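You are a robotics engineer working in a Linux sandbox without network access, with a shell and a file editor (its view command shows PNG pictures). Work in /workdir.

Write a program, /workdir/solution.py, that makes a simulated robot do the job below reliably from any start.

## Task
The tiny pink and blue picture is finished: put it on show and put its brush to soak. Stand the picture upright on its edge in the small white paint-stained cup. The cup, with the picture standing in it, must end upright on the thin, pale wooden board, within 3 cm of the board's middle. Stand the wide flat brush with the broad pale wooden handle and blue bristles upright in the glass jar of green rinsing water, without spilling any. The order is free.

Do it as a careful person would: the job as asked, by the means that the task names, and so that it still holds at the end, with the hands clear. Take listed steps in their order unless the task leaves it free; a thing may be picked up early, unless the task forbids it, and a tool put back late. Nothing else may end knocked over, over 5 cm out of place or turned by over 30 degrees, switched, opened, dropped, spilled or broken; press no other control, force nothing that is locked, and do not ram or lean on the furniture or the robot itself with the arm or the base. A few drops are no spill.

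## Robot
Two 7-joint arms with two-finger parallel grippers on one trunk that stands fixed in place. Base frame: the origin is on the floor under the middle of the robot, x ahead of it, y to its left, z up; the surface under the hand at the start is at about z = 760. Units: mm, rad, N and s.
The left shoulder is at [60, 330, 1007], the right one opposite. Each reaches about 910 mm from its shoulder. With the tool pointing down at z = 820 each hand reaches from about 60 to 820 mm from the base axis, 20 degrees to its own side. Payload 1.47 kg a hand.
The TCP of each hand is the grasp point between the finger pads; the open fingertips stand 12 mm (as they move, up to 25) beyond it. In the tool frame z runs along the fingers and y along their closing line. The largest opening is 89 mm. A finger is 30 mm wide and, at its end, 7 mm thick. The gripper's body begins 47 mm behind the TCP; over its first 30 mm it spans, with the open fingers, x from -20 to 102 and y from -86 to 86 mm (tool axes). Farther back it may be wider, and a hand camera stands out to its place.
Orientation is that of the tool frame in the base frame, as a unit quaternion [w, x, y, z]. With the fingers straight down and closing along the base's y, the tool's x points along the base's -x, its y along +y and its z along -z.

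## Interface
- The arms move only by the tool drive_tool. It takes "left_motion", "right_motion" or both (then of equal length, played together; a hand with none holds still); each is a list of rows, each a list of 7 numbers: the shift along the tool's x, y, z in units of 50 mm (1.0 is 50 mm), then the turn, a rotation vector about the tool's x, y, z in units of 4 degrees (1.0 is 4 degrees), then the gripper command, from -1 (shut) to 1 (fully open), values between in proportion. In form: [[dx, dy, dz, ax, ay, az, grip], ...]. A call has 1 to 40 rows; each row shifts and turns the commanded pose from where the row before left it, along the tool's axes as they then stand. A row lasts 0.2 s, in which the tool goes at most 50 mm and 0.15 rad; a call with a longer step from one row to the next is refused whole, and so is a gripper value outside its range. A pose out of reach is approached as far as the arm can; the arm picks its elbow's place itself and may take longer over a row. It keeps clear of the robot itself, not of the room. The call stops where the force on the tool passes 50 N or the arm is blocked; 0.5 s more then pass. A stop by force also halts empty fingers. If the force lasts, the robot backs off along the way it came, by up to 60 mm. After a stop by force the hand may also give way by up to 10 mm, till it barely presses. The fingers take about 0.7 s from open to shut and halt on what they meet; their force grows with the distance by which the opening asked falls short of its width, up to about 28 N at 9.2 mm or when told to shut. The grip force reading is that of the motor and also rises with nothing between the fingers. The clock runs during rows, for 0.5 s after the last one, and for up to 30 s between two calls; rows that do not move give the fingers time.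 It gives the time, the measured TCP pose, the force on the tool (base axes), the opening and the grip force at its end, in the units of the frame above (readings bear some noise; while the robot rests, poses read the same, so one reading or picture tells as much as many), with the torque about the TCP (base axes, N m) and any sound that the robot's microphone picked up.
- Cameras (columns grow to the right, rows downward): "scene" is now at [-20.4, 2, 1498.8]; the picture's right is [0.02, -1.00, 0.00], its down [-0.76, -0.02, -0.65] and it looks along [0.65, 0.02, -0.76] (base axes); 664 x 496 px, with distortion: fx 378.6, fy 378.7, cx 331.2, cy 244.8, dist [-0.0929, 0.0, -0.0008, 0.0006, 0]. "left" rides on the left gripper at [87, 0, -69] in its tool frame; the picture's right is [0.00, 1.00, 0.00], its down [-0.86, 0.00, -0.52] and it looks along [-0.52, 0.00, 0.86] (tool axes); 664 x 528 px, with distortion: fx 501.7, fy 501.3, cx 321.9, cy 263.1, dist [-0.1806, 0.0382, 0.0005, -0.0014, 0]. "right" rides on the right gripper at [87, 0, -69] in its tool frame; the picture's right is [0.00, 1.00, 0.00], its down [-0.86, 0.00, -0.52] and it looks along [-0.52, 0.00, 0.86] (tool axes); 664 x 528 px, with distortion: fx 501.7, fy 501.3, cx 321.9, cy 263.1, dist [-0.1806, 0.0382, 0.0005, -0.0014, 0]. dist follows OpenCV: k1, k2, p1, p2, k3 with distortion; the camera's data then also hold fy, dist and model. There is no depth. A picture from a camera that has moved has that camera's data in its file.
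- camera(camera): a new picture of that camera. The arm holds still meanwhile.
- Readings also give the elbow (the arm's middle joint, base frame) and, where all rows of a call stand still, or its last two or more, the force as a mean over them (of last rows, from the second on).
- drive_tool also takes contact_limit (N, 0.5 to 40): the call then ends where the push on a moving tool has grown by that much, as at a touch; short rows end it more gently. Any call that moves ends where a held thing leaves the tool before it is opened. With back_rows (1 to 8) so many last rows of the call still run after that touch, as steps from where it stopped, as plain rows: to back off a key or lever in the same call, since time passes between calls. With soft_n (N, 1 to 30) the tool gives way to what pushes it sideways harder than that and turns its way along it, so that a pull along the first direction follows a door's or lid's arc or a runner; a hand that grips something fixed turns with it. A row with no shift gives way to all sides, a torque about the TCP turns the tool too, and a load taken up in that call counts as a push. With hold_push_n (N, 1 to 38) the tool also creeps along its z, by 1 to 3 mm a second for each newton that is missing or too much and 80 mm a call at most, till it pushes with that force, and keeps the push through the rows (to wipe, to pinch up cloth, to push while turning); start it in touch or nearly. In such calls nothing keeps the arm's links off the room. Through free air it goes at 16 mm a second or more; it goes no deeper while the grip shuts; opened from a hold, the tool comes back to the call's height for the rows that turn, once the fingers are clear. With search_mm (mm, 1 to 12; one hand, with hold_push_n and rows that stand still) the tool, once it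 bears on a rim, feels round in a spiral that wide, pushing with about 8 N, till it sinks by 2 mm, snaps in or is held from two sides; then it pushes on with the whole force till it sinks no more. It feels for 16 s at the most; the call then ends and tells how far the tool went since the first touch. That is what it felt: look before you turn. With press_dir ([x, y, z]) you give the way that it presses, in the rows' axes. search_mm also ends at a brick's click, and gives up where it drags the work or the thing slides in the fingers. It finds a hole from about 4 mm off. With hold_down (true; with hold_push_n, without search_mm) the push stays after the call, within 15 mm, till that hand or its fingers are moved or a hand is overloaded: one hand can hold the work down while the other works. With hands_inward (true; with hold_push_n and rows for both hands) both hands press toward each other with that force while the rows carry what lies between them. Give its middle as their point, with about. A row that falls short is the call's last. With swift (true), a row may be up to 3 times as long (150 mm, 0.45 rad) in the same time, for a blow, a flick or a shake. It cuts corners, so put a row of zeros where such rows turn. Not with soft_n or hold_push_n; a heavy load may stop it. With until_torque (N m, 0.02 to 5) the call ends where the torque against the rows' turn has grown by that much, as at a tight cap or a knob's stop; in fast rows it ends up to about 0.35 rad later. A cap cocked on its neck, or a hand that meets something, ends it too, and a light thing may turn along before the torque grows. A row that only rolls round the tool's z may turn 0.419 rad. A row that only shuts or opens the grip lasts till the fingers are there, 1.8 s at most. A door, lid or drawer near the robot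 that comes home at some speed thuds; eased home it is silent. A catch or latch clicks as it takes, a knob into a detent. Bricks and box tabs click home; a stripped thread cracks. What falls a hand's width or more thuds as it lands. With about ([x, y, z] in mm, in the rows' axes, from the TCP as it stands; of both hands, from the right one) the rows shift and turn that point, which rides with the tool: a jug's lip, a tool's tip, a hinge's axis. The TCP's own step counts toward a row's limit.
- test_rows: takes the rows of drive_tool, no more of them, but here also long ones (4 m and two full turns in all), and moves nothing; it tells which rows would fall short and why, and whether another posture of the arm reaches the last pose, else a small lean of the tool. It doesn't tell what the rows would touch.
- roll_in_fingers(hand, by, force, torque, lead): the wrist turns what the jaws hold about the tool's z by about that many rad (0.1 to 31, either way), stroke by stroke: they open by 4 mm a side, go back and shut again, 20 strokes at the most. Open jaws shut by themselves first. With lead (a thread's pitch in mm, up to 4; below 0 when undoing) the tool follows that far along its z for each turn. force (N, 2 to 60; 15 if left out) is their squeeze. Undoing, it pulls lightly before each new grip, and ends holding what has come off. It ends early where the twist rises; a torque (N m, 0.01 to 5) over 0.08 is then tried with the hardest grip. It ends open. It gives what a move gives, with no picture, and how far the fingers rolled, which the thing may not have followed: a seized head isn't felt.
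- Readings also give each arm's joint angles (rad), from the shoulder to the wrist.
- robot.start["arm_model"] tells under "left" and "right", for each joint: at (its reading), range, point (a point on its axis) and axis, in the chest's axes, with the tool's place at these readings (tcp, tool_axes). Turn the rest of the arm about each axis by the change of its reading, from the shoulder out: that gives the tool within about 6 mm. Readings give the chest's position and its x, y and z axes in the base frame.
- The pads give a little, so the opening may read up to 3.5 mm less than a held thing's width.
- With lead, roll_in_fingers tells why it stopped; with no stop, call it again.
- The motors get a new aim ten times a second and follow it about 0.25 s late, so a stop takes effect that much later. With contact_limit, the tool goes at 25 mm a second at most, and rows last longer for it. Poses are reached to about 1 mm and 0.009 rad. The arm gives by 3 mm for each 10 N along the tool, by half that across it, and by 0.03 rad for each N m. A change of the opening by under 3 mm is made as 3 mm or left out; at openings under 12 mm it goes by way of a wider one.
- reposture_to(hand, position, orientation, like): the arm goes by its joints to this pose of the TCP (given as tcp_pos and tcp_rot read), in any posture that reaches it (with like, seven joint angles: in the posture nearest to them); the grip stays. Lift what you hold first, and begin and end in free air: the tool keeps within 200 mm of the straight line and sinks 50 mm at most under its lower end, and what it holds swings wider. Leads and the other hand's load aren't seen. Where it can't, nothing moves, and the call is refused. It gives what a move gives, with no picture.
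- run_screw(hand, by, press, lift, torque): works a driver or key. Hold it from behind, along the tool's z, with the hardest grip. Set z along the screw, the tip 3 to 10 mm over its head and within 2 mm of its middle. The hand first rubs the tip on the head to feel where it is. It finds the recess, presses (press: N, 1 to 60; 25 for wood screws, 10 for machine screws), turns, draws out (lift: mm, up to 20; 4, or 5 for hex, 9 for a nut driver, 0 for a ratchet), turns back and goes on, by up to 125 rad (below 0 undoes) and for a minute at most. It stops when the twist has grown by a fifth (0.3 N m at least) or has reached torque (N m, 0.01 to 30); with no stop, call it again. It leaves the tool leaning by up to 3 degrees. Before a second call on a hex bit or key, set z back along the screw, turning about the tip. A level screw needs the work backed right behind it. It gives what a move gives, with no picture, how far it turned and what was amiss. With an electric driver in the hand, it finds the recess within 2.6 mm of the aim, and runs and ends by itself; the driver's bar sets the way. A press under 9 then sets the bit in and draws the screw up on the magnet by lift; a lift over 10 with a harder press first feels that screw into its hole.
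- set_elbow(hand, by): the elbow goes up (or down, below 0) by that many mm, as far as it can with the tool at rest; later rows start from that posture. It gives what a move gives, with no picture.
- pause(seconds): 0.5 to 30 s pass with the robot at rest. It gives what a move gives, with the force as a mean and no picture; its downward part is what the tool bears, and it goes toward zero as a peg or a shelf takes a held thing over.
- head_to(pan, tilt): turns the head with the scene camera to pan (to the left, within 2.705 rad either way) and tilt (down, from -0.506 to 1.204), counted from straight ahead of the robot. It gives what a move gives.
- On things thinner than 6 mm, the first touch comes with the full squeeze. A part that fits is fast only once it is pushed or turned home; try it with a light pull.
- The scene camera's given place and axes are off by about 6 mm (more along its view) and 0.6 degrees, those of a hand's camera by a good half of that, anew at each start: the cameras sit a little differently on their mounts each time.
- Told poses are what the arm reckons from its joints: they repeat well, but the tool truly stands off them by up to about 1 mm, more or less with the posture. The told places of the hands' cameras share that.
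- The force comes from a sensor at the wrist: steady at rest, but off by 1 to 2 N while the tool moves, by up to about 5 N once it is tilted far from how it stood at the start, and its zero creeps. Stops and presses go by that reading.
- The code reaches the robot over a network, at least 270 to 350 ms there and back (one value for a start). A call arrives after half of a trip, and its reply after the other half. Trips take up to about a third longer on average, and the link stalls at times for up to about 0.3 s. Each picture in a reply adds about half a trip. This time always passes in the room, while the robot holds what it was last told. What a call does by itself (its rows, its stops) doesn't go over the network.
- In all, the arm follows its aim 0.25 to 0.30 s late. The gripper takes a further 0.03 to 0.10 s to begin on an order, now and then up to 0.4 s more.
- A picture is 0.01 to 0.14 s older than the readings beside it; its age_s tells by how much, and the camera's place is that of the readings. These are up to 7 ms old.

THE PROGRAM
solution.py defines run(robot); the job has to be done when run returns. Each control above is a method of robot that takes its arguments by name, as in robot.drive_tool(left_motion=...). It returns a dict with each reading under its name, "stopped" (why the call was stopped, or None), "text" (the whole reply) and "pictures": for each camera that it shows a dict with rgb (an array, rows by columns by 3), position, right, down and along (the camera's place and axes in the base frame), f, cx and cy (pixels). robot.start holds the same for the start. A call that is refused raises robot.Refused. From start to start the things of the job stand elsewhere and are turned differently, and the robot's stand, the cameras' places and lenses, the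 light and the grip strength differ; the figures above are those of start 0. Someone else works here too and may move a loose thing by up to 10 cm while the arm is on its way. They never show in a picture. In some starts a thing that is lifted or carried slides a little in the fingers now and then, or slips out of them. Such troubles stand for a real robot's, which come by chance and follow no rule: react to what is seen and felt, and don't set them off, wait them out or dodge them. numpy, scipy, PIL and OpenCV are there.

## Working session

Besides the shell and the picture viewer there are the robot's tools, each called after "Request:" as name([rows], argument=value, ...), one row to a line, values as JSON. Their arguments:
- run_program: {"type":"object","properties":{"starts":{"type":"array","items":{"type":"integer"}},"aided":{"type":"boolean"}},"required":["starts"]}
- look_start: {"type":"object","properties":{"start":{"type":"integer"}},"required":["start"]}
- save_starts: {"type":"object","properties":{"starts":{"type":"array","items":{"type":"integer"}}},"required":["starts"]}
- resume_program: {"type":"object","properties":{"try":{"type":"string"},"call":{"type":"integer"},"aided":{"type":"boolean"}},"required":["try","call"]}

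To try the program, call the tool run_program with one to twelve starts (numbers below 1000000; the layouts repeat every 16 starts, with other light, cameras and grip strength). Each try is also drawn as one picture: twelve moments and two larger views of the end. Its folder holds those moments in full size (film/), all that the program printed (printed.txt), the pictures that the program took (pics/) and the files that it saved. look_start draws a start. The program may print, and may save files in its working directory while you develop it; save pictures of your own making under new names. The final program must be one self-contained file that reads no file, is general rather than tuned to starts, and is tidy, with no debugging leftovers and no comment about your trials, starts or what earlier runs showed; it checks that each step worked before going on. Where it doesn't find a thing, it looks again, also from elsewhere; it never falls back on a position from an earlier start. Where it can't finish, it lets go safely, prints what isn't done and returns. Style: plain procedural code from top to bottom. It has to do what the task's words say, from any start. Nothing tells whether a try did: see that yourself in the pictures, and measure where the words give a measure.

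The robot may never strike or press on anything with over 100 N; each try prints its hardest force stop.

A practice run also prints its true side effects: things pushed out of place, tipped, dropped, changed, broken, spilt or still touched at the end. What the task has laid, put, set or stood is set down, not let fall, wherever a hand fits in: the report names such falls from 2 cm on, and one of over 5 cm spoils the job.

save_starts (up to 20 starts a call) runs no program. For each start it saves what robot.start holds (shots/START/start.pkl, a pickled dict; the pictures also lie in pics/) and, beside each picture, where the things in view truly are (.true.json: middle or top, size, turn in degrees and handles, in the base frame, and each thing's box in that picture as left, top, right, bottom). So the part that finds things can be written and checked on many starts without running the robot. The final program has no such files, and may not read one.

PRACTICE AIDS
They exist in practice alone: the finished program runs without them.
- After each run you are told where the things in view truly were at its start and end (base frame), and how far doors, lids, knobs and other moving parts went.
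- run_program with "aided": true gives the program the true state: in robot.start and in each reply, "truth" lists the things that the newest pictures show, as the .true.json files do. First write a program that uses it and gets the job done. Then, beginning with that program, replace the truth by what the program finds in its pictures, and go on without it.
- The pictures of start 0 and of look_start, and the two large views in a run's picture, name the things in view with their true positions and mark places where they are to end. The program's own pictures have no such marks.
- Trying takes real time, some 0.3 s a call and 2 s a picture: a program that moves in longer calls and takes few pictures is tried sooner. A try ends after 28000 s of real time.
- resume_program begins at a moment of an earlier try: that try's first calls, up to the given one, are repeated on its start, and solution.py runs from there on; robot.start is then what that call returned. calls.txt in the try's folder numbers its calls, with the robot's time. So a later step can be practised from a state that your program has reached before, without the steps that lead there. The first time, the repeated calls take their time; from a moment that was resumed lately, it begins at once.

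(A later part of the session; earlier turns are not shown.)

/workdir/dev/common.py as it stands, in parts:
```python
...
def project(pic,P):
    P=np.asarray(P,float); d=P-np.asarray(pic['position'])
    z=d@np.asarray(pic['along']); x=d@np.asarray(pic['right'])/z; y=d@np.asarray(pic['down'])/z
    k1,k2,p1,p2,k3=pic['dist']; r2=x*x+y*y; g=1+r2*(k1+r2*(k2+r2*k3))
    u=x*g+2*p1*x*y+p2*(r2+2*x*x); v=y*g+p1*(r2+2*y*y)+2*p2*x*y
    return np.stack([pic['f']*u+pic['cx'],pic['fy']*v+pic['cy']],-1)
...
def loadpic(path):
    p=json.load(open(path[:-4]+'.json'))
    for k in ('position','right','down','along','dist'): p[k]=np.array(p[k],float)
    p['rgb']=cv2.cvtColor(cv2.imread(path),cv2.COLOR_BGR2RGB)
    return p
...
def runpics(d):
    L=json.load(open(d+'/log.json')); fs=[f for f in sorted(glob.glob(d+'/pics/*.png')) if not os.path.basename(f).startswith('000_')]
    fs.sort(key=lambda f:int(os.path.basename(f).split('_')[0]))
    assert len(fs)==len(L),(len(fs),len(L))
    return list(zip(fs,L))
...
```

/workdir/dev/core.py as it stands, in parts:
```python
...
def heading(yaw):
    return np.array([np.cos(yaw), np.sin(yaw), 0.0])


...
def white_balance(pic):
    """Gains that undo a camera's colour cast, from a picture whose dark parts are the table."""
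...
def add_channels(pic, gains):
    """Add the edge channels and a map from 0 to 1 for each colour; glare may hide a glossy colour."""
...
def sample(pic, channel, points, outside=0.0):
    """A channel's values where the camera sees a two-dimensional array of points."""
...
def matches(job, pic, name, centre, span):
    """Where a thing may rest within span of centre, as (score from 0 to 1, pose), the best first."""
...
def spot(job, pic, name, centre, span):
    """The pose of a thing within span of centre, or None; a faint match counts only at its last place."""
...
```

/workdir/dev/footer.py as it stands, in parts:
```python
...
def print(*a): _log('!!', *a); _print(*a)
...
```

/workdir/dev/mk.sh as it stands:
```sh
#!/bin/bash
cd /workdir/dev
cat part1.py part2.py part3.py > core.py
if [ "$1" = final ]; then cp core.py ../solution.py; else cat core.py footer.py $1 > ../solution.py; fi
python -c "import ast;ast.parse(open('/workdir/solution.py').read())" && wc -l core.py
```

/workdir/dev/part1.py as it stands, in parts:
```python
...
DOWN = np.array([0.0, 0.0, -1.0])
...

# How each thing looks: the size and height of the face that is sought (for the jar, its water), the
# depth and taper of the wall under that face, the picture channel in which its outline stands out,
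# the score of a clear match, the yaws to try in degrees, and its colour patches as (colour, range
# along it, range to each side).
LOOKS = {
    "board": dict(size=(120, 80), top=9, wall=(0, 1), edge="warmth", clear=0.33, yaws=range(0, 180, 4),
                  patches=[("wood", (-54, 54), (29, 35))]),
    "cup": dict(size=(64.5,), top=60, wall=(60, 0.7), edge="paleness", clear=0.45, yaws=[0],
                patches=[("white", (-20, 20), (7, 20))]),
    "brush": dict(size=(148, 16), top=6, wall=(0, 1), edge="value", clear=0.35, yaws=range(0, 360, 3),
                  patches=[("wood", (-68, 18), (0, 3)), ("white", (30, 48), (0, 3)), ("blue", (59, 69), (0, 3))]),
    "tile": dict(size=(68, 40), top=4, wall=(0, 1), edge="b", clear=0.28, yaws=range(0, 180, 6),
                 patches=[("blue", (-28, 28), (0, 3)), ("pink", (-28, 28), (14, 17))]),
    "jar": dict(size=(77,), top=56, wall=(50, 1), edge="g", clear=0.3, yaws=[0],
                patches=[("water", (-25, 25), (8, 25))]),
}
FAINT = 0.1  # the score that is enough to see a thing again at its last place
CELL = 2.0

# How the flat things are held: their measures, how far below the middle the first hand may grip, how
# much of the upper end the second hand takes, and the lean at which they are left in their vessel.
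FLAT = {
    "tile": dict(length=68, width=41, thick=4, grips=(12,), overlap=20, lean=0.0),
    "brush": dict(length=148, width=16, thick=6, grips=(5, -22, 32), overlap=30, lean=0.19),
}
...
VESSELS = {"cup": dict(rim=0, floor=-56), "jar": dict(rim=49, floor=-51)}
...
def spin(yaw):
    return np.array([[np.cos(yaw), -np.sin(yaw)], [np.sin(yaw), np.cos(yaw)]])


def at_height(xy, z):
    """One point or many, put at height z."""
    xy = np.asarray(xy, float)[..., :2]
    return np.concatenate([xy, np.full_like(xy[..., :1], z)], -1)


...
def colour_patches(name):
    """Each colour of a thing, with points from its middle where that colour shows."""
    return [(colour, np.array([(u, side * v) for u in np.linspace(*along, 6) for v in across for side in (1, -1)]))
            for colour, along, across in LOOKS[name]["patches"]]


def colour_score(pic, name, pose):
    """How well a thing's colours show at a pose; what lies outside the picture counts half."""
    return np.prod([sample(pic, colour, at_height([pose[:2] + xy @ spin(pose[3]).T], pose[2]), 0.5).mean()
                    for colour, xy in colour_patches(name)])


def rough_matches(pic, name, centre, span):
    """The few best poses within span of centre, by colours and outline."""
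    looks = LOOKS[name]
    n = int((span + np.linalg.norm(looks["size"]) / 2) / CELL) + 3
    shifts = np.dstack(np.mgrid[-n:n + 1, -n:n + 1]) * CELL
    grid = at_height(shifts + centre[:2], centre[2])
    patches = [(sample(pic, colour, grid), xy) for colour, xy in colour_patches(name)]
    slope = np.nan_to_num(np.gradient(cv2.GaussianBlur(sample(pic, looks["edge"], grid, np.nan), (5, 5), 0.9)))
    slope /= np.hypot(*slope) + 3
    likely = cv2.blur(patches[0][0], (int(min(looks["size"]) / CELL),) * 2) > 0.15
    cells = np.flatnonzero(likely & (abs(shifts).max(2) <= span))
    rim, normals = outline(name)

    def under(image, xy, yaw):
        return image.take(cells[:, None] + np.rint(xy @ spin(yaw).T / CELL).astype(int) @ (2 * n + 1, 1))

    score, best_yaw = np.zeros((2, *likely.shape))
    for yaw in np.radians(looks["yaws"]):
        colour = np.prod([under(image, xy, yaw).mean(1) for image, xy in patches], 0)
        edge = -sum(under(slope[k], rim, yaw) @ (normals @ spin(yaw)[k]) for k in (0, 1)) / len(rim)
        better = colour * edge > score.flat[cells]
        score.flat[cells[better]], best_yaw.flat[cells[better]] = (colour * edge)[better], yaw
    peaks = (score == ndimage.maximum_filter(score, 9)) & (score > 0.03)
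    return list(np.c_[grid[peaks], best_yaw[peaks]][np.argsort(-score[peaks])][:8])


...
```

```bash
cd /workdir/dev; cat part3.py; ls; ls .. ; cat common.py pv.py summ.py
```

```text
# ---------------------------------------------------------------- steps

def move_cup(job):
    """Carry the cup to the middle of the board and set it down."""
    need(job, "jar")
    planned = job.at["cup"]
    hand, swing, via = plan_cup(job)

    def rot_at(point):
        return tool_axes(bearing(hand, point) + swing)

    job.opening[hand] = CUP_OPENING
    close_look(job, hand, "board", job.at["board"], rot_at(job.at["board"]))
    cup = close_look(job, hand, "cup", planned, rot_at(planned))
    check_unmoved("cup", cup, planned, 25)
    rim, rot = resting_height(job, "cup", cup), rot_at(cup)
    move(job, hand, at_height(cup, rim + 80), rot)
    feel(job, hand, at_height(cup, rim + 24), rot, 5, 3)
    cup = confirm(job, hand, "cup")
    feel(job, hand, at_height(cup, rim - 2), rot, 4, 3)
    grip(job, hand, "cup", CUP_WIDTH, CUP_SQUEEZE)

    job.load = SimpleNamespace(name="cup", hand=hand, origin=job.aim[hand], way=[])
    for point in (cup, via, job.at["board"]):
        job.load.way.append((at_height(point, CUP_CARRY), rot_at(point)))
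        move(job, hand, *job.load.way[-1], 15)
    board = confirm(job, hand, "board")
    if not feel(job, hand, at_height(board, resting_height(job, "cup", board) - 7), rot_at(board), 1.5, 2.5, 25):
        raise Setback("the cup did not meet the board")
    release(job, hand, CUP_OPENING)
    job.load = None
    job.at["cup"] = np.r_[board[:2], resting_height(job, "cup", board), 0.0]
    rise(job, hand)


def pick_flat(job, name):
    """Pinch a flat thing by its long edges with the fingertips just off the table, and lift it."""
    planned, width = job.at[name], FLAT[name]["width"]
    plan = plan_flat(job, name)
    hand = plan.hand
    job.opening[hand] = opening = width + 16
    pose = close_look(job, hand, name, planned, tool_axes(flat_grip(planned, plan)[1]))
    check_unmoved(name, pose, planned, 25)
    point, yaw = flat_grip(pose, plan)
    ground = resting_height(job, name, pose) - LOOKS[name]["top"]
    move(job, hand, at_height(point, HOVER - 30), tool_axes(yaw))
    move(job, hand, at_height(point, ground + 70), tool_axes(yaw), 20)
    point, yaw = flat_grip(confirm(job, hand, name), plan)
    rot = tool_axes(yaw)
    feel(job, hand, at_height(point, ground + 36), rot, 5, 3)
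    if not feel(job, hand, at_height(point, ground + fingertip(opening) - 4), rot, 1.5, 2.5, 20):
        raise Setback(f"the fingers did not meet the table beside the {name}")
    move(job, hand, at_height(point, job.aim[hand][0][2] + fingertip(width) - fingertip(opening) + 0.3), rot)
    grip(job, hand, name, width)

    del job.at[name]
    job.load = SimpleNamespace(name=name, hand=hand, origin=job.aim[hand], way=[(at_height(point, HOVER), rot)],
                               plan=plan, handover=plan_handover(job, point))
    move(job, hand, *job.load.way[0], 15)


def hand_over(job, giver):
    """Pass the flat thing on. The hand that picked it up holds it by its edges, tilted by 45 degrees;
    the other comes along it from above and holds its upper end by the faces."""
    name, plan, first, taker = job.load.name, job.load.plan, job.load.hand, OTHER[giver]
    flat = FLAT[name]
    along, across = np.array([[0, SIDE[first], -1], [0, -SIDE[first], -1]]) / np.sqrt(2)
    by_edges = job.load.handover + (0, 20 * SIDE[first], 0)
    by_faces = (by_edges + (fingertip(flat["width"]) + 0.3 - flat["thick"] / 2) * across
                + (flat["overlap"] - fingertip(0) - flat["length"] / 2 - plan.offset) * along)
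    if taker == first:  # with no table in the way, the fingertips can reach well past the thin edges
        by_edges += 6 * across
    holds = {first: (by_edges, axes(-along if plan.camera_up else along, across), flat["width"]),
             OTHER[first]: (by_faces, axes(heading(0), along), flat["thick"])}

    move(job, giver, *holds[giver][:2], 20)
    point, rot, width = holds[taker]
    job.opening[taker] = width + 26
    move(job, taker, point - 60 * rot[:, 2], rot)
    feel(job, taker, point, rot, 5, 3)
    grip(job, taker, name, width)
    release(job, giver, holds[giver][2] + 20)
    back_off(job, giver, 70)
    park(job, giver)


def lower_into(job, hand, name):
    """Lower the thing that hangs from a hand into its vessel until it stands on the floor, and let go."""
    flat, vessel = FLAT[name], GOALS[name]
    length = flat["length"] - flat["overlap"] + fingertip(0)
    height = hanging_height(job, name)
    outward = bearing(hand, job.at[vessel])
    rot = tool_axes(outward - SIDE[hand] * np.pi / 2, lean_toward(outward, flat["lean"]))
    pose = close_look(job, hand, vessel, job.at[vessel], rot, height)
    rim, floor = (resting_height(job, vessel, pose) + VESSELS[vessel][level] for level in ("rim", "floor"))

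    def tip_at(point, z):
        return at_height(point, z) - length * rot[:, 2]

    move(job, hand, tip_at(pose, height - length), rot, 20)
    feel(job, hand, tip_at(pose, rim + 18), rot, 5, 3)
    pose = confirm(job, hand, vessel, height)
    move(job, hand, tip_at(pose, rim + 18), rot)
    feel(job, hand, tip_at(pose, rim - 12), rot, 4, 2.5)
    confirm(job, hand, vessel, height)
    foot = pose[:3] - 45 * flat["lean"] * heading(outward)
    if not feel(job, hand, tip_at(foot, floor - 12), rot, 1.5, 1.5, rim - floor - 10):
        raise Setback(f"the {name} did not meet the floor of the {vessel}")
    release(job, hand, 16)
    job.load = None
    job.stood.add(name)
    job.robot.pause(seconds=2)  # it settles between the open fingers
    back_off(job, hand, 50)


def place(job, name):
    if name == "cup":
        move_cup(job)
    else:
        need(job, name, GOALS[name])
        pick_flat(job, name)
        hand_over(job, job.load.hand)
        try:
            lower_into(job, OTHER[job.load.hand], name)
        except Moved:
            lower_into(job, OTHER[job.load.hand], name)


def holds_something(job, hand):
    return job.opening[hand] in (0, CUP_SQUEEZE) and job.readings[hand + "_width"] > job.opening[hand] + 2


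def put_back(job):
    """Set the load down where it was picked up."""
    hand = job.load.hand
    if holds_something(job, OTHER[hand]):
        rise(job, OTHER[hand], hanging_height(job, job.load.name))
        hand_over(job, OTHER[hand])
    elif holds_something(job, hand):
        park(job, OTHER[hand])
    else:
        return
    for point, rot in reversed(job.load.way):
        move(job, hand, point, rot, 15)
    point, rot = job.load.origin
    feel(job, hand, point + (0, 0, 15), rot, 5, 3, 15)
    feel(job, hand, point - (0, 0, 4), rot, 1.5, 2.5, 35)
    release(job, hand, job.readings[hand + "_width"] + 16)


def let_go(job):
    """Empty the hands without dropping anything; failing all else, set the load down where it is."""
    try:
        if job.load:
            put_back(job)
    except (Setback, job.robot.Refused) as setback:
        print("Setback:", setback)
    job.load, job.grips = None, {}
    for hand in SIDE:
        if holds_something(job, hand):
            point, rot = job.aim[hand]
            drive(job, hand, at_height(point, TABLE + 15), rot, 3, contact_limit=2.5)
            release(job, hand, job.readings[hand + "_width"] + 16)


# ---------------------------------------------------------------- checks

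def cup_on_board(job):
    need(job, "cup", "board")
    if apart(job.at["cup"], job.at["board"]) > 45:
        return False
    hand = nearer_hand(job.at["board"])
    rot = tool_axes(bearing(hand, job.at["board"]))
    cup, board = (close_look(job, hand, name, job.at[name], rot) for name in ("cup", "board"))
    return apart(cup, board) < 18


def stands_inside(job, name):
    """Tell if the tile's blue or the brush's handle shows in the mouth of its vessel, from any side."""
    vessel, colour = GOALS[name], LOOKS[name]["patches"][0][0]
    if name not in job.at:
        need(job, vessel)
        hand = nearer_hand(job.at[vessel])
        for swing in (0.0, 1.0, -1.0, -2.4):
            rot = tool_axes(bearing(hand, job.at[vessel]) + SIDE[hand] * swing)
            pic = view_from(job, hand, job.at[vessel][:3] + 30 * rot[:, 0], rot, 985)
            pose = spot(job, pic, vessel, job.at[vessel], 40)
            if pose is not None:
                disc = np.array([[r * heading(a) for r in range(2, 29)] for a in np.radians(range(0, 360, 4))])
                mouth = disc + pose[:3] + (0, 0, VESSELS[vessel]["rim"])
                if np.mean(sample(pic, colour, mouth) > 0.7) > 0.03:
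                    job.stood.add(name)
                    return True
    job.stood.discard(name)
    return False


def achieve(job, name):
    """Look whether a thing is where it belongs, and take it there until it is; tells if it is."""
    while True:
        try:
            survey(job)
            if cup_on_board(job) if name == "cup" else stands_inside(job, name):
                return True
            if job.tries[name] >= TRIES:
                return False
            job.tries[name] += 1
            place(job, name)
        except (Setback, job.robot.Refused) as setback:
            print("Setback:", setback)
            let_go(job)
            job.setbacks[name] += 1
            if job.setbacks[name] > TRIES:
                return False


def run(robot):
    job = SimpleNamespace(
        robot=robot, readings=robot.start, opening=dict.fromkeys(SIDE, 88.0),
        camera_shift={},  # per hand: where its camera truly sits, from its given place
        grips={},         # per hand: what it grips, and at what width
        load=None,        # the thing on its way: who picked it up, where, and the way back there
        at={},            # the poses of the resting things, as a hand's camera last saw them
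        stood=set(),      # the things that stand in their vessel
        tries=dict.fromkeys(GOALS, 0), setbacks=dict.fromkeys(GOALS, 0))
    job.gains = {camera: white_balance(pic) for camera, pic in robot.start["pictures"].items()}
    job.aim = {hand: measured(job, hand) for hand in SIDE}
    robot.head_to(pan=0.0, tilt=0.95)

    # A later step may undo an earlier one, so go round until a whole round has had nothing to do.
    tries_before = None
    while tries_before != job.tries:
        tries_before = dict(job.tries)
        undone = [name for name in GOALS if not achieve(job, name)]

    for hand in SIDE:
        park(job, hand)
    for name in undone:
        print(f"Not done: the {name} does not stand {'on' if name == 'cup' else 'in'} the {GOALS[name]}.")
    if not undone:
        print("Done: the picture stands in the cup on the board, and the brush in the jar.")
c_brush.png
c_cup.png
c_jar.png
c_tile.png
col2.pkl
col2.py
colors.py
common.py
core.py
core_t.py
crops.py
ev1.pkl
ev1.py
ev2.py
ev3.py
ev4.py
ev5.py
ev6.py
ev7.py
footer.py
kin.py
m1.png
m1.py
m2.png
m2.py
m3.png
m4.png
m5.png
mk.sh
motion.py
old
part1.py
part2.py
part3.py
plan_ev.py
probe.py
pv.py
rv.py
scenes0.png
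scenes1.png
scenes2.png
scenes3.png
show.sh
stub.py
summ.py
t1.py
truth.py
variants.txt
vision.py
x_force.py
dev
pics
runs
shots
solution.py
start0
import json,pickle,numpy as np,cv2
def project(pic,P):
    P=np.asarray(P,float); d=P-np.asarray(pic['position'])
    z=d@np.asarray(pic['along']); x=d@np.asarray(pic['right'])/z; y=d@np.asarray(pic['down'])/z
    k1,k2,p1,p2,k3=pic['dist']; r2=x*x+y*y; g=1+r2*(k1+r2*(k2+r2*k3))
    u=x*g+2*p1*x*y+p2*(r2+2*x*x); v=y*g+p1*(r2+2*y*y)+2*p2*x*y
    return np.stack([pic['f']*u+pic['cx'],pic['fy']*v+pic['cy']],-1)
def rect(pic,c,z,half,res,yaw=0):
    n=int(half/res); a=(np.arange(-n,n+1))*res
    U,V=np.meshgrid(a,-a); cs,sn=np.cos(yaw),np.sin(yaw)
    P=np.stack([c[0]+U*cs-V*sn,c[1]+U*sn+V*cs,np.full_like(U,z)],-1)
    uv=project(pic,P).astype(np.float32)
    return cv2.remap(pic['rgb'],uv[...,0],uv[...,1],cv2.INTER_CUBIC)
def shot(s):
    st=pickle.load(open(f'/workdir/shots/{s}/start.pkl','rb'))
    T={}
    for c in ['scene','left','right']:
        for t in json.load(open(f'/workdir/shots/{s}/pics/000_{c}.true.json'))['things']: T[t['name']]=t
    return st,T
def grid(im,res,step=10):
    im=im.copy(); n=im.shape[0]//2
    for k in range(-20,21):
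        p=int(round(n+k*step/res))
        for j in range(-20,21):
            q=int(round(n+j*step/res))
            if 0<=p<im.shape[0] and 0<=q<im.shape[0]: cv2.circle(im,(p,q),1,(255,0,0),-1)
    return im
def save(name,rgb): cv2.imwrite(name,cv2.cvtColor(rgb,cv2.COLOR_RGB2BGR))
def loadpic(path):
    p=json.load(open(path[:-4]+'.json'))
    for k in ('position','right','down','along','dist'): p[k]=np.array(p[k],float)
    p['rgb']=cv2.cvtColor(cv2.imread(path),cv2.COLOR_BGR2RGB)
    return p
def plane(pic,o,u,v,hu,hv,res):
    U,V=np.meshgrid(np.arange(-hu,hu+res/2,res),np.arange(-hv,hv+res/2,res))
    P=np.array(o,float)+U[...,None]*np.array(u,float)+V[...,None]*np.array(v,float)
    uv=project(pic,P).astype(np.float32)
    return cv2.remap(pic['rgb'],uv[...,0],uv[...,1],cv2.INTER_CUBIC)
import glob,os
def runpics(d):
    L=json.load(open(d+'/log.json')); fs=[f for f in sorted(glob.glob(d+'/pics/*.png')) if not os.path.basename(f).startswith('000_')]
    fs.sort(key=lambda f:int(os.path.basename(f).split('_')[0]))
    assert len(fs)==len(L),(len(fs),len(L))
    return list(zip(fs,L))
def sheet(ims,out,cols=4,w=332,labels=None):
    h=int(w*528/664); W=np.zeros((h*((len(ims)+cols-1)//cols),w*cols,3),np.uint8)
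    for i,im in enumerate(ims):
        s=min(w/im.shape[1],h/im.shape[0]); im=cv2.resize(im,None,fx=s,fy=s,interpolation=cv2.INTER_AREA)[:h,:w]
        if labels: cv2.putText(im,labels[i],(3,12),0,0.4,(255,255,0),1)
        W[(i//cols)*h:(i//cols)*h+im.shape[0],(i%cols)*w:(i%cols)*w+im.shape[1]]=im
    save(out,W)
NAMES={'tile':'acrylic picture tile','cup':'white mixing cup','board':'birch plaque','brush':'flat wash brush','jar':'rinsing jar'}
def tpose(k,t): return np.array([*t['centre'][:2],np.radians(t.get('yaw',0)-(53.15 if k=='tile' else 0))])
from common import *
import sys
d=sys.argv[1]; R=runpics('../runs/'+d if not d.startswith('/') else d)
idx=[int(a) for a in sys.argv[2].split(',')]
cols=int(sys.argv[3]) if len(sys.argv)>3 else 4
sheet([loadpic(R[i][0])['rgb'] for i in idx],'m1.png',cols=cols,w=min(664,1600//cols),labels=[f"{i} {R[i][1]['cam']} {R[i][1]['tag']}" for i in idx])
import sys,re,glob,collections,numpy as np
S=collections.defaultdict(list)
for d in sorted(sum([glob.glob('/workdir/runs/'+a+'*') for a in sys.argv[1:] if a[0]!='-'],[])):
    L=open(d+'/log.txt').read().split('\n'); tag='';ev=[];n=0;pic=0;sh=[]
    for l in L:
        m=re.match(r'(\d+)   PIC (\d+) (\w+) (.*)',l)
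        if m: tag=('scene ' if m[3]=='scene' else '')+'/'.join(m[4].split('/')[-2:]); pic=m[2]; n=m[1]
        m=re.match(r' +s?find (\w+) score ([\d.]+) (None|\[.*?\])( err \[(.*)\])?',l)
        if m:
            e=np.array(eval('['+m[5]+']')) if m[5] else None
            true=e is not None and np.hypot(*e[:2])<20
            S[('scene' if 'sfind' in l else tag,m[1],'true' if true else ('false' if e is not None else '?'))].append((float(m[2]),d.split('/')[-1]+':'+pic,np.hypot(*e[:2]) if true else 0))
        if l.startswith('!!') or 'Error' in l: ev.append(f'[{n}/p{pic}] '+l[3:75])
        m=re.match(r' +share (\w+) (.*)',l)
        if m: sh.append(m[1][0]+m[2])
    print(d.split('/')[-1],'|',' '.join(sh),'|','; '.join(ev).replace('Setback: ','').replace('Done: the picture stands in the cup on the board, and the brush in the j','DONE'))
if '-s' in sys.argv:
  for k in sorted(S):
    v=sorted(S[k]); s=[x[0] for x in v]
    if k[2]=='false': print(k,len(v),'max',[(x[0],x[1]) for x in v[-2:]])
    else: print(k,len(v),'med %.2f'%np.median(s),'min',[(x[0],x[1]) for x in v[:2]],'maxerr %.1f'%max(x[2] for x in v))
```

```bash
cd /workdir/dev; cat footer.py; ls ../runs | tail -12; python summ.py 024; python pv.py 024_start118 38,39,40,41,42,43,44,45,46,47,48,49
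```

```text
# ================= development harness =================
import json as _json, traceback as _tb, sys as _sys
_LOG = open('log.txt', 'w'); _PICS = []
_N = {'tile':'acrylic picture tile','cup':'white mixing cup','board':'birch plaque','brush':'flat wash brush','jar':'rinsing jar'}
_T = {}; _calls = [0]; _print = print
def _log(*a): _LOG.write(' '.join(map(str, a)) + '\n'); _LOG.flush()
def print(*a): _log('!!', *a); _print(*a)
def _r(a, n=1): return np.round(np.asarray(a, float), n).tolist()
def _stack():
    f = _sys._getframe(2); out = []
    while f and f.f_code.co_name != '_run':
        if not f.f_code.co_name.startswith(('_', '<')) and f.f_code.co_name not in ('achieve', 'place', 'drive', 'look', 'run', 'view_from'): out.append(f.f_code.co_name)
        f = f.f_back
    return '/'.join(out[::-1])
def _truth(r):
    T = {k: t for k, n in _N.items() for t in (r.get('truth') or []) if t['name'] == n}
    for k, t in T.items():
        o = _T.get(k)
        if o is None or np.linalg.norm(np.subtract(o['centre'], t['centre'])) > 1.5 or o.get('tilt') != t.get('tilt'):
            _log('      truth', k, t['centre'], 'tilt', t.get('tilt'), 'yaw', t.get('yaw'))
        _T[k] = t
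    return T
class _Proxy:
    def __init__(s, robot): s.r = robot; s.start = robot.start; s.Refused = robot.Refused; s.last = robot.start
    def pause(s, **k): _calls[0] += 1; return s.r.pause(**k)
    def head_to(s, **k): _calls[0] += 1; return s.r.head_to(**k)
    def reposture_to(s, **k):
        h = k['hand']; _calls[0] += 1
        try: r = s.last = s.r.reposture_to(**k)
        except s.Refused as e: _log('REFUSED reposture', e); raise
        _log(_calls[0], r['clock'], 'REPOSTURE', h, r[h + '_tcp_pos'], r[h + '_joint angles'], 'E', _r(r[h + '_elbow'], 0), r['stopped'] or '')
        return r
    def drive_tool(s, **k):
        r = s.last = s.r.drive_tool(**k); _calls[0] += 1
        h = 'left' if 'left_motion' in k else 'right'
        st = r['stopped'] or ''
        if 'changed by as much' in st: st = 'TOUCH'
        _log(_calls[0], r['clock'], _stack(), h[0].upper(), r[h + '_tcp_pos'], 'w', r[h + '_width'], r[h + '_grip_force'], 'F', r[h + '_contact_force'], 'q7', r[h + '_joint angles'][6], 'E', _r(r[h + '_elbow'], 0), st, ('SOUND ' + str(r.get('sound'))) if r.get('sound') else '')
        return r
    def camera(s, camera):
        r = s.r.camera(camera=camera); _calls[0] += 1
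        tag = _stack(); _log(_calls[0], '  PIC', len(_PICS), camera, tag)
        T = _truth(r)
        _PICS.append(dict(cam=camera, tag=tag, truth=T, tcp=[s.last.get(camera + '_tcp_pos'), s.last.get(camera + '_tcp_rot')], pos=_r(r['pictures'][camera]['position'])))
        r['pictures'][camera]['_i'] = len(_PICS) - 1
        _json.dump(_PICS, open('log.json', 'w'))
        return r
_matches = matches
def matches(job, pic, name, centre, span):
    m = _matches(job, pic, name, centre, span)
    score, pose = m[0] if m else (0, None)
    rec = _PICS[pic['_i']]; t = rec['truth'].get(name); e = ''
    if t and pose is not None: e = 'err %s' % _r(pose[:3] - [*t['centre'][:2], t['foot_top_z'][0] + LOOKS[name]['top']])
    _log('      ' + ('sfind' if rec['cam'] == 'scene' else 'find'), name, 'score %.2f' % score, None if pose is None else _r(pose[:3]) + [round(float(np.degrees(pose[3])))], e, ' '.join('next %.2f' % s for s, p in [x for x in m if apart(x[1], pose) > 6][:1]))
    return m
_sample = sample
def sample(pic, channel, points, outside=0.0):
    v = _sample(pic, channel, points, outside)
    if _sys._getframe(1).f_code.co_name == 'stands_inside': _log('      share', channel, round(float(np.mean(v > 0.7)), 3))
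    return v
def _logged(f):
    def _g(job, *a):
        r = f(job, *a); _log('      ' + f.__name__, a, r if r is not None else job.camera_shift); return r
    return _g
plan_cup, plan_flat, calibrate, plan_handover = map(_logged, (plan_cup, plan_flat, calibrate, plan_handover))
_core_run = run
def _run(robot):
    try: _core_run(_Proxy(robot))
    except Exception: _log(_tb.format_exc()); raise
run = _run
023_start114
023_start115
023_start116
023_start117
024_start104
024_start111
024_start118
024_start119
024_start120
024_start121
024_start122
024_start123
024_start104 | b0.211 w0.14 b0.204 w0.136 | [44/p16] the cup has been moved; [156/p47] DONE
024_start111 | b0.211 w0.416 b0.216 w0.41 | [67/p23] the tile has been moved; [159/p47] DONE
024_start118 | b0.234 w0.182 b0.228 w0.215 | [44/p16] the cup has been moved; [75/p27] the tile has slipped in the right hand; [128/p39] the brush has slipped in the right hand; [169/p54] DONE
024_start119 | b0.0 b0.0 b0.0 b0.0 b0.0 b0.0 b0.0 b0.0 b0.0 b0.0 b0.0 b0.0 b0.0 b0.0 b0.0 b0.0 b0.0 b0.0 b0.0 b0.0 b0.0 b0.0 b0.0 b0.0 b0.0 b0.0 b0.0 b0.0 b0.0 b0.0 b0.0 b0.0 b0.0 b0.0 b0.0 b0.0 w0.383 b0.0 b0.0 b0.0 b0.0 w0.381 | [73/p26] the tile has been moved; [80/p29] the tile has slipped in the left hand; [119/p40] the tile is nowhere to be seen; [145/p51] the tile is nowhere to be seen; [171/p62] the tile is nowhere to be seen; [197/p73] the tile is nowhere to be seen; [223/p84] the tile is nowhere to be seen; [249/p95] the tile is nowhere to be seen; [275/p106] the tile is nowhere to be seen; [301/p117] the tile is nowhere to be seen; [465/p176] Not done: the tile does not stand in the cup.
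024_start120 | b0.205 w0.128 b0.2 w0.13 | [67/p23] the tile has been moved; [154/p46] DONE
024_start121 | b0.229 w0.37 b0.233 w0.385 | [143/p41] DONE
024_start122 | b0.205 w0.405 b0.203 w0.407 | [142/p41] DONE
024_start123 | b0.044 w0.381 b0.05 w0.38 | [61/p21] the tile has slipped in the right hand; [157/p45] DONE
```

View /workdir/dev/m1.png

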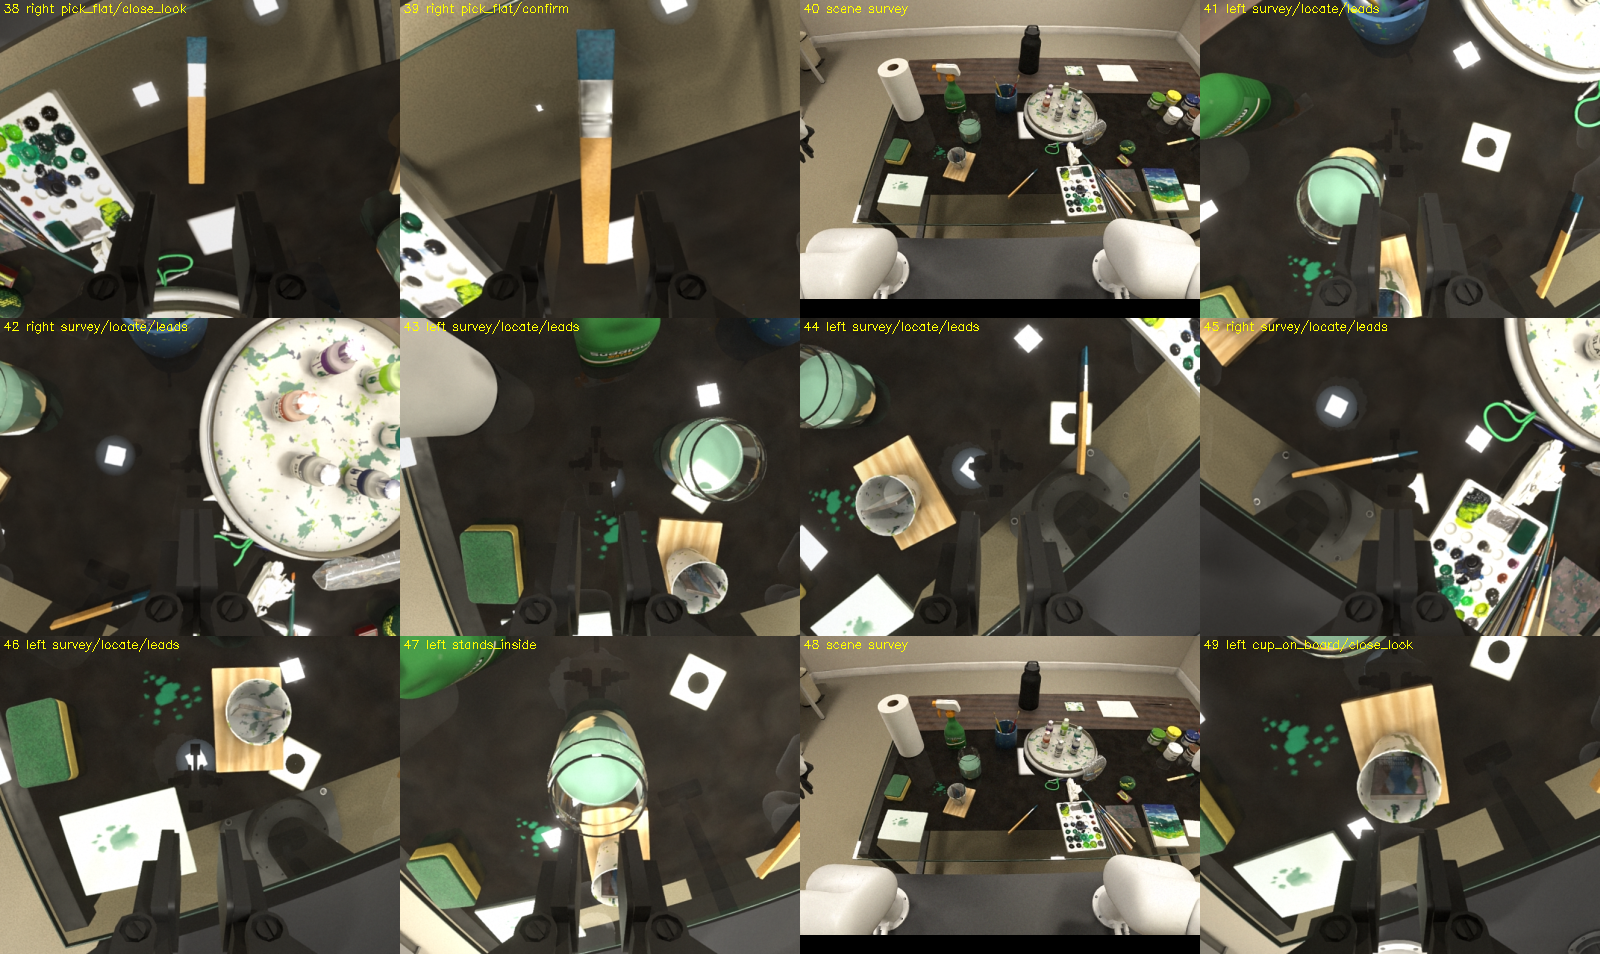

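```bash
cd /workdir/dev; grep -n "truth tile\|truth brush" ../runs/024_start119/log.txt ../runs/024_start118/log.txt | cut -c1-200; python pv.py 024_start119 28,29,30,31,32,33,34,35,36,37,38,39
```

```text
../runs/024_start119/log.txt:4:      truth tile [358.0, 44.0, 762.0] tilt 0 yaw 64.0
../runs/024_start119/log.txt:7:      truth brush [489.0, -40.0, 763.0] tilt 0 yaw -53.0
../runs/024_start119/log.txt:115:      truth tile [363.0, -39.0, 762.0] tilt 0 yaw 85.0
../runs/024_start119/log.txt:120:      truth tile [363.0, -47.0, 762.0] tilt 0 yaw 86.0
../runs/024_start119/log.txt:158:      truth tile [459.0, -79.0, 780.0] tilt 90 yaw 138.0
../runs/024_start119/log.txt:624:      truth brush [602.0, 55.0, 970.0] tilt 101 yaw -24.0
../runs/024_start119/log.txt:629:      truth brush [626.0, 72.0, 955.0] tilt 101 yaw -24.0
../runs/024_start119/log.txt:634:      truth brush [625.0, 73.0, 925.0] tilt 101 yaw -24.0
../runs/024_start119/log.txt:642:      truth brush [617.0, 76.0, 838.0] tilt 102 yaw -24.0
../runs/024_start118/log.txt:4:      truth tile [313.0, 19.0, 762.0] tilt 0 yaw 153.0
../runs/024_start118/log.txt:7:      truth brush [296.0, -99.0, 763.0] tilt 0 yaw 160.0
../runs/024_start118/log.txt:144:      truth tile [411.0, 9.0, 762.0] tilt 180 yaw 74.0
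../runs/024_start118/log.txt:177:      truth tile [403.0, 120.0, 918.0] tilt 90 yaw -118.0
../runs/024_start118/log.txt:182:      truth tile [417.0, 143.0, 880.0] tilt 90 yaw -118.0
../runs/024_start118/log.txt:187:      truth tile [418.0, 144.0, 850.0] tilt 90 yaw -118.0
../runs/024_start118/log.txt:195:      truth tile [418.0, 144.0, 808.0] tilt 90 yaw -118.0
../runs/024_start118/log.txt:229:      truth brush [338.0, -80.0, 768.0] tilt 90 yaw -45.0
```

View /workdir/dev/m1.png

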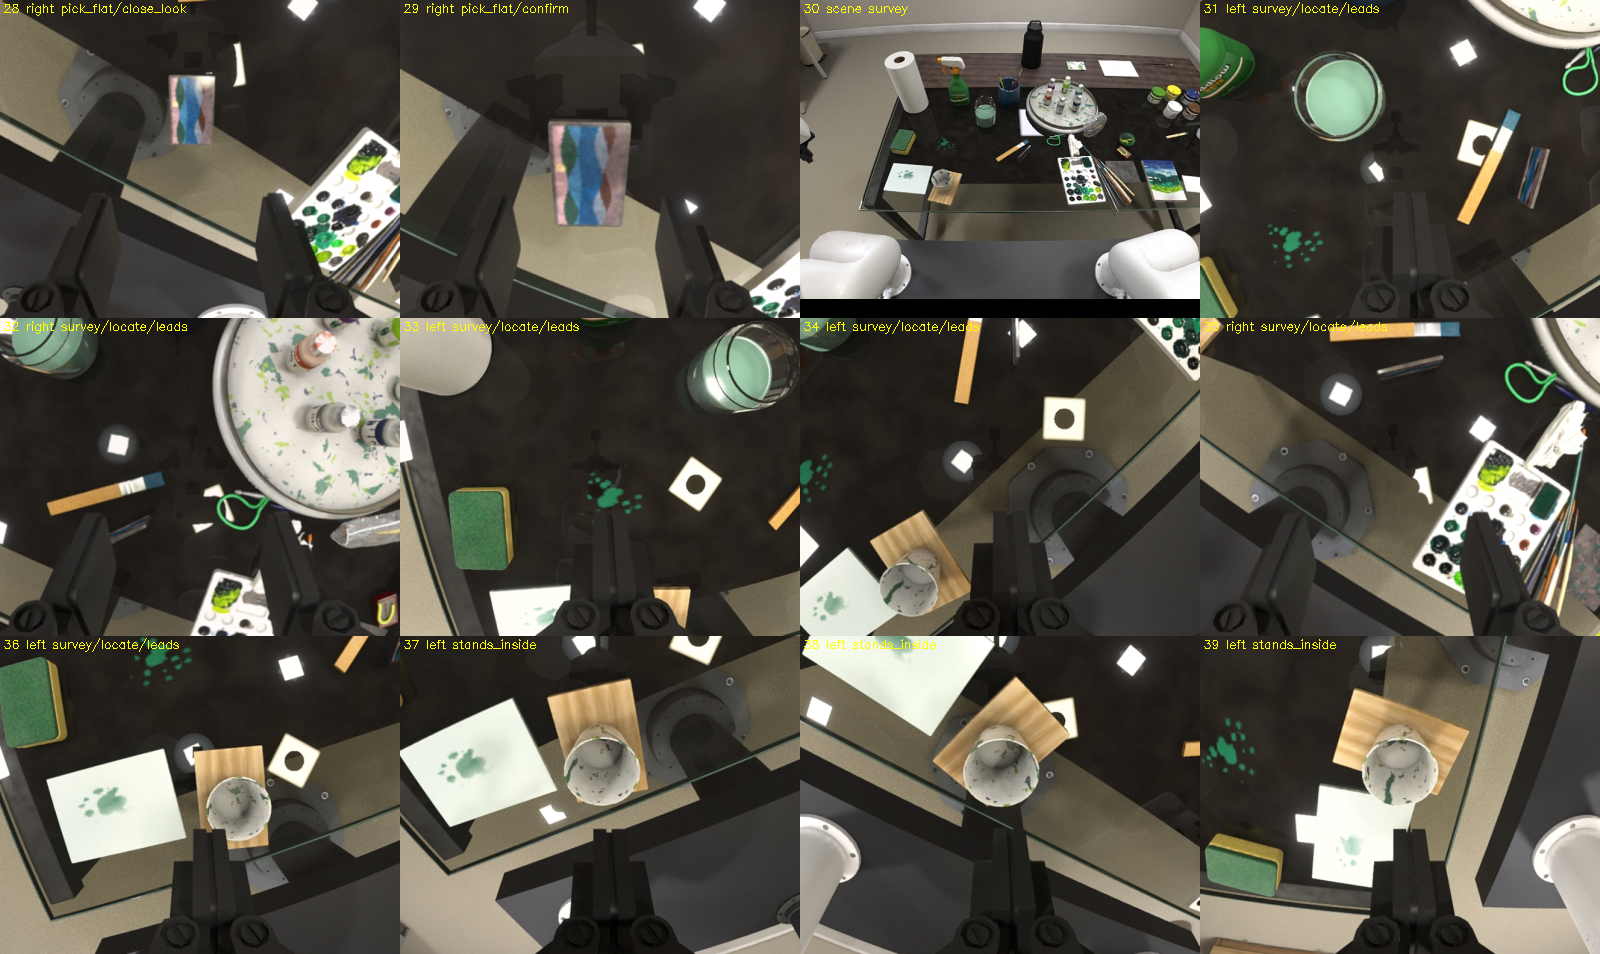

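```bash
cd /workdir/dev; cat > ev8.py <<'EOF'
import sys,glob,re
from common import *
import core as C
from types import SimpleNamespace
rows=[];ims=[];lab=[]
for d in sorted(sum([glob.glob('/workdir/runs/'+a+'*') for a in sys.argv[1:]],[])):
    try: R=runpics(d)
    except Exception as e: continue
    gains={c:C.white_balance(loadpic(glob.glob(d+f'/pics/000_{c}.png')[0])) for c in ('left','right')}
    for i,(f,L) in enumerate(R):
        T=L['truth']
        if L['cam']=='scene' or 'jar' not in T: continue
        pic=loadpic(f); j=np.array([*T['jar']['centre'][:2],816,0.])
        if 'stands_inside' not in L['tag'] and not ('close_look' in L['tag'] and 'survey' in L['tag']): continue
        if np.hypot(*(pic['position'][:2]-j[:2]))>135: continue
        uv=project(pic,j[:3])
        if abs(uv[0]-322)>80 or not 120<uv[1]<330: continue
        pic['calibrated']=False; pic=C.add_channels(pic,gains[L['cam']])
        job=SimpleNamespace(at={'jar':j})
        pose=C.spot(job,pic,'jar',j,40)
        if pose is None: continue
        inside='brush' in T and T['brush']['centre'][2]>800
        disc=np.array([[r*C.heading(a) for r in range(2,29)] for a in np.radians(range(0,360,4))])
        s=[float(np.mean(C.sample(pic,'wood',disc+pose[:3]+(0,0,z))>0.7)) for z in (0,10,49)]
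        rows.append((inside,s,d.split('/')[-1],i))
for ins in (True,False):
    v=[r for r in rows if r[0]==ins]; print('inside',ins,len(v))
    for k in range(3):
        w=sorted(v,key=lambda r:r[1][k],reverse=not ins)[:5]; print('  ',k,[(round(r[1][k],3),r[2],r[3]) for r in w])
EOF
./mk.sh; time python ev8.py 019 02
```

```text
858 core.py
inside True 49
   0 [(0.043, '024_start123', 45), (0.044, '024_start123', 38), (0.051, '023_start117', 35), (0.053, '023_start111', 67), (0.053, '023_start107', 63)]
   1 [(0.072, '024_start104', 47), (0.077, '024_start123', 45), (0.078, '024_start123', 38), (0.08, '023_start116', 34), (0.081, '023_start116', 41)]
   2 [(0.099, '023_start116', 34), (0.103, '023_start116', 41), (0.115, '024_start104', 47), (0.127, '022_start104', 62), (0.127, '022_start104', 69)]
inside False 28
   0 [(0.0, '021_start102', 11), (0.0, '021_start103', 11), (0.0, '021_start104', 11), (0.0, '022_start103', 11), (0.0, '022_start104', 11)]
   1 [(0.0, '021_start102', 11), (0.0, '021_start103', 11), (0.0, '021_start104', 11), (0.0, '022_start103', 11), (0.0, '022_start104', 11)]
   2 [(0.207, '024_start118', 54), (0.177, '024_start118', 47), (0.069, '024_start118', 11), (0.051, '021_start102', 11), (0.01, '024_start122', 11)]
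real	0m16.856s
user	0m15.375s
sys	0m1.056s
```

```bash
cd /workdir/dev; sed -e "s/'jar' not in T/'cup' not in T/; s/T\['jar'\]\['centre'\]\[:2\],816/T['cup']['centre'][:2],T['cup']['centre'][2]+30/; s/{'jar':j}/{'cup':j,'board':np.array([*T['board']['centre'][:2],769,0.]) if 'board' in T else np.array([0,0,0,0.])}/; s/pic,'jar',j/pic,'cup',j/; s/inside='brush' in T and T\['brush'\]\['centre'\]\[2\]>800/inside='tile' in T and T['tile']['centre'][2]>800/; s/'wood'/'blue'/; s/(0,10,49)/(0,10,5)/" ev8.py > ev9.py; python ev9.py 019 02
```

```text
inside True 48
   0 [(0.044, '024_start123', 30), (0.051, '024_start123', 43), (0.195, '022_start103', 59), (0.198, '024_start120', 44), (0.198, '023_start106', 39)]
   1 [(0.023, '024_start123', 30), (0.029, '024_start123', 43), (0.114, '024_start120', 44), (0.12, '024_start120', 31), (0.121, '023_start106', 39)]
   2 [(0.034, '024_start123', 30), (0.04, '024_start123', 43), (0.159, '024_start120', 44), (0.159, '023_start106', 39), (0.164, '023_start106', 26)]
inside False 65
   0 [(0.0, '021_start102', 2), (0.0, '021_start103', 2), (0.0, '021_start104', 2), (0.0, '022_start103', 2), (0.0, '022_start104', 2)]
   1 [(0.0, '021_start102', 2), (0.0, '021_start103', 2), (0.0, '021_start104', 2), (0.0, '022_start103', 2), (0.0, '022_start104', 2)]
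   2 [(0.0, '021_start102', 2), (0.0, '021_start103', 2), (0.0, '021_start104', 2), (0.0, '022_start103', 2), (0.0, '022_start104', 2)]
```

```bash
cd /workdir/dev; mkdir -p old/v24; cp part?.py old/v24/; python - <<'EOF'
import re
def sub(f,a,b):
    s=open(f).read(); assert s.count(a)==1,(f,a,s.count(a)); open(f,'w').write(s.replace(a,b))
s=open('part1.py').read()
a=s.index('# How each thing looks'); b=s.index('FAINT =')
s=s[:a]+'''# How each thing looks: the size and height of the face that is sought (for the jar, its water), the
# depth and taper of the wall under that face, the picture channel in which its outline stands out,
# the score of a clear match, the yaws to try in degrees, and its colour patches as (colour, range
# along it, range to each side, depth under the face). A flat thing that slips may land on its edge.
LOOKS = {
    "board": dict(size=(120, 80), top=9, wall=(0, 1), edge="warmth", clear=0.33, yaws=range(0, 180, 4),
                  patches=[("wood", (-54, 54), (29, 35), 0)]),
    "cup": dict(size=(64.5,), top=60, wall=(60, 0.7), edge="paleness", clear=0.45, yaws=[0],
                patches=[("white", (-20, 20), (7, 20), 0)]),
    "jar": dict(size=(77,), top=56, wall=(50, 1), edge="g", clear=0.3, yaws=[0],
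                patches=[("water", (-25, 25), (8, 25), 0)]),
    "brush": dict(size=(148, 16), top=6, wall=(0, 1), edge="value", clear=0.35, yaws=range(0, 360, 3),
                  patches=[("wood", (-68, 18), (0, 3), 0), ("white", (30, 48), (0, 3), 0),
                           ("blue", (59, 69), (0, 3), 0)]),
    "tile": dict(size=(68, 40), top=4, wall=(0, 1), edge="b", clear=0.28, yaws=range(0, 180, 6),
                 patches=[("blue", (-28, 28), (0, 3), 0), ("pink", (-28, 28), (14, 17), 0)]),
    "brush on edge": dict(size=(148, 5), top=16, wall=(16, 1), edge="value", clear=0.35, yaws=range(0, 360, 2),
                          patches=[("wood", (-68, 18), (0, 1), 7), ("white", (30, 48), (0, 1), 7),
                                   ("blue", (59, 69), (0, 1), 7)]),
    "tile on edge": dict(size=(68, 4), top=41, wall=(41, 1), edge="b", clear=0.28, yaws=range(0, 180, 3),
                         patches=[("blue", (-28, 28), (0, 1), 20), ("pink", (-28, 28), (0, 1), 5),
                                  ("pink", (-28, 28), (0, 1), 36)]),
}
'''+s[b:]
open('part1.py','w').write(s)
sub('part1.py','''    """Each colour of a thing, with points from its middle where that colour shows."""
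    return [(colour, np.array([(u, side * v) for u in np.linspace(*along, 6) for v in across for side in (1, -1)]))
            for colour, along, across in LOOKS[name]["patches"]]''','''    """Each colour of a thing, with the depth and the points from its middle where that colour shows."""
    for colour, along, across, depth in LOOKS[name]["patches"]:
        yield colour, depth, np.array([(u, side * v) for u in np.linspace(*along, 6) for v in across for side in (1, -1)])''')
sub('part1.py','''    return np.prod([sample(pic, colour, at_height([pose[:2] + xy @ spin(pose[3]).T], pose[2]), 0.5).mean()
                    for colour, xy in colour_patches(name)])''','''    return np.prod([sample(pic, colour, at_height([pose[:2] + xy @ spin(pose[3]).T], pose[2] - depth), 0.5).mean()
                    for colour, depth, xy in colour_patches(name)])''')
sub('part1.py','''[(sample(pic, colour, grid), xy) for colour, xy in colour_patches(name)]''','''[(sample(pic, colour, grid + depth * DOWN), xy) for colour, depth, xy in colour_patches(name)]''')
sub('part3.py','''                mouth = disc + pose[:3] + (0, 0, VESSELS[vessel]["rim"])
                if np.mean(sample(pic, colour, mouth) > 0.7) > 0.03:''','''                if np.mean(sample(pic, colour, pose[:3] + disc) > 0.7) > 0.02:''')
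sub('part3.py','''"""Tell if the tile's blue or the brush's handle shows in the mouth of its vessel, from any side."""''','''"""Tell if, from any side, the tile's blue shows in the cup's mouth or the brush's handle against the water."""''')
EOF
./mk.sh; cat > ev10.py <<'EOF'
import sys,glob
from common import *
import core as C
from types import SimpleNamespace
def tp(k,t):
    return np.array([*t['centre'][:2],760+C.LOOKS[k+' on edge']['top'],0.])
for d,k,rng in eval(sys.argv[1]):
    d='/workdir/runs/'+d; R=runpics(d)
    gains={c:C.white_balance(loadpic(sorted(glob.glob(d+f'/pics/*_{c}.png'))[0])) for c in ('left','right','scene')}
    for i in rng:
        if i>=len(R): break
        f,L=R[i]; T=L['truth']
        if k not in T: continue
        pic=loadpic(f); p=tp(k,T[k]); pic['calibrated']=False; pic=C.add_channels(pic,gains[L['cam']])
        job=SimpleNamespace(at={})
        out=[]
        for n in (k+' on edge',k):
            m=C.matches(job,pic,n,p,200)
            out.append([(round(s,2),np.round(q[:3]-p[:3]).tolist(),round(np.degrees(q[3]))) for s,q in m[:2]])
        ray=p[:3]-pic['position']
        print(i,L['cam'],'uv',np.round(project(pic,p[:3])),'d %.0f'%np.linalg.norm(ray),'edge',out[0],'flat',out[1])
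EOF
python ev10.py "[('024_start118','brush',range(40,55)),('024_start119','tile',range(30,41))]"
```

```text
864 core.py
40 scene uv [371. 304.] d 807 edge [(np.float64(0.44), [5.0, 2.0, -2.0], 317)] flat []
41 left uv [601. 417.] d 440 edge [(np.float64(0.11), [1.0, -2.0, -1.0], 315)] flat [(np.float64(0.17), [1.0, -1.0, -7.0], 315)]
42 right uv [159. 491.] d 430 edge [(np.float64(0.17), [0.0, -0.0, -0.0], 315)] flat []
43 left uv [726. 434.] d 526 edge [] flat []
44 left uv [472. 153.] d 359 edge [(np.float64(0.23), [-3.0, -8.0, -10.0], 316)] flat []
45 right uv [252. 241.] d 346 edge [(np.float64(0.75), [-0.0, -2.0, -1.0], 315)] flat []
46 left uv [712. 152.] d 454 edge [] flat []
47 left uv [655. 341.] d 451 edge [] flat []
48 scene uv [371. 304.] d 807 edge [(np.float64(0.55), [5.0, 2.0, -2.0], 316)] flat []
49 left uv [726. 157.] d 352 edge [] flat []
50 left uv [724. 155.] d 351 edge [] flat []
51 scene uv [371. 304.] d 807 edge [(np.float64(0.59), [5.0, 3.0, -2.0], 316)] flat []
52 left uv [690. 150.] d 375 edge [] flat []
53 scene uv [371. 304.] d 807 edge [(np.float64(0.37), [4.0, 3.0, -2.0], 317)] flat []
54 left uv [656. 339.] d 450 edge [] flat []
30 scene uv [368. 248.] d 848 edge [] flat []
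31 left uv [557. 295.] d 362 edge [(np.float64(0.22), [-3.0, -3.0, 4.0], 138)] flat []
32 right uv [200. 368.] d 348 edge [] flat []
33 left uv [745. 309.] d 461 edge [] flat []
34 left uv [351.   9.] d 338 edge [] flat []
35 right uv [354.  84.] d 324 edge [] flat []
36 left uv [692. -14.] d 435 edge [] flat []
37 left uv [ 837. -350.] d 340 edge [] flat []
38 left uv [751. 264.] d 422 edge [] flat []
39 left uv [ -61. -882.] d 320 edge [] flat []
40 left uv [-109.  267.] d 422 edge [] flat [(np.float64(0.13), [35.0, 134.0, -27.0], 0), (np.float64(0.13), [20.0, 148.0, -27.0], 89)]
```

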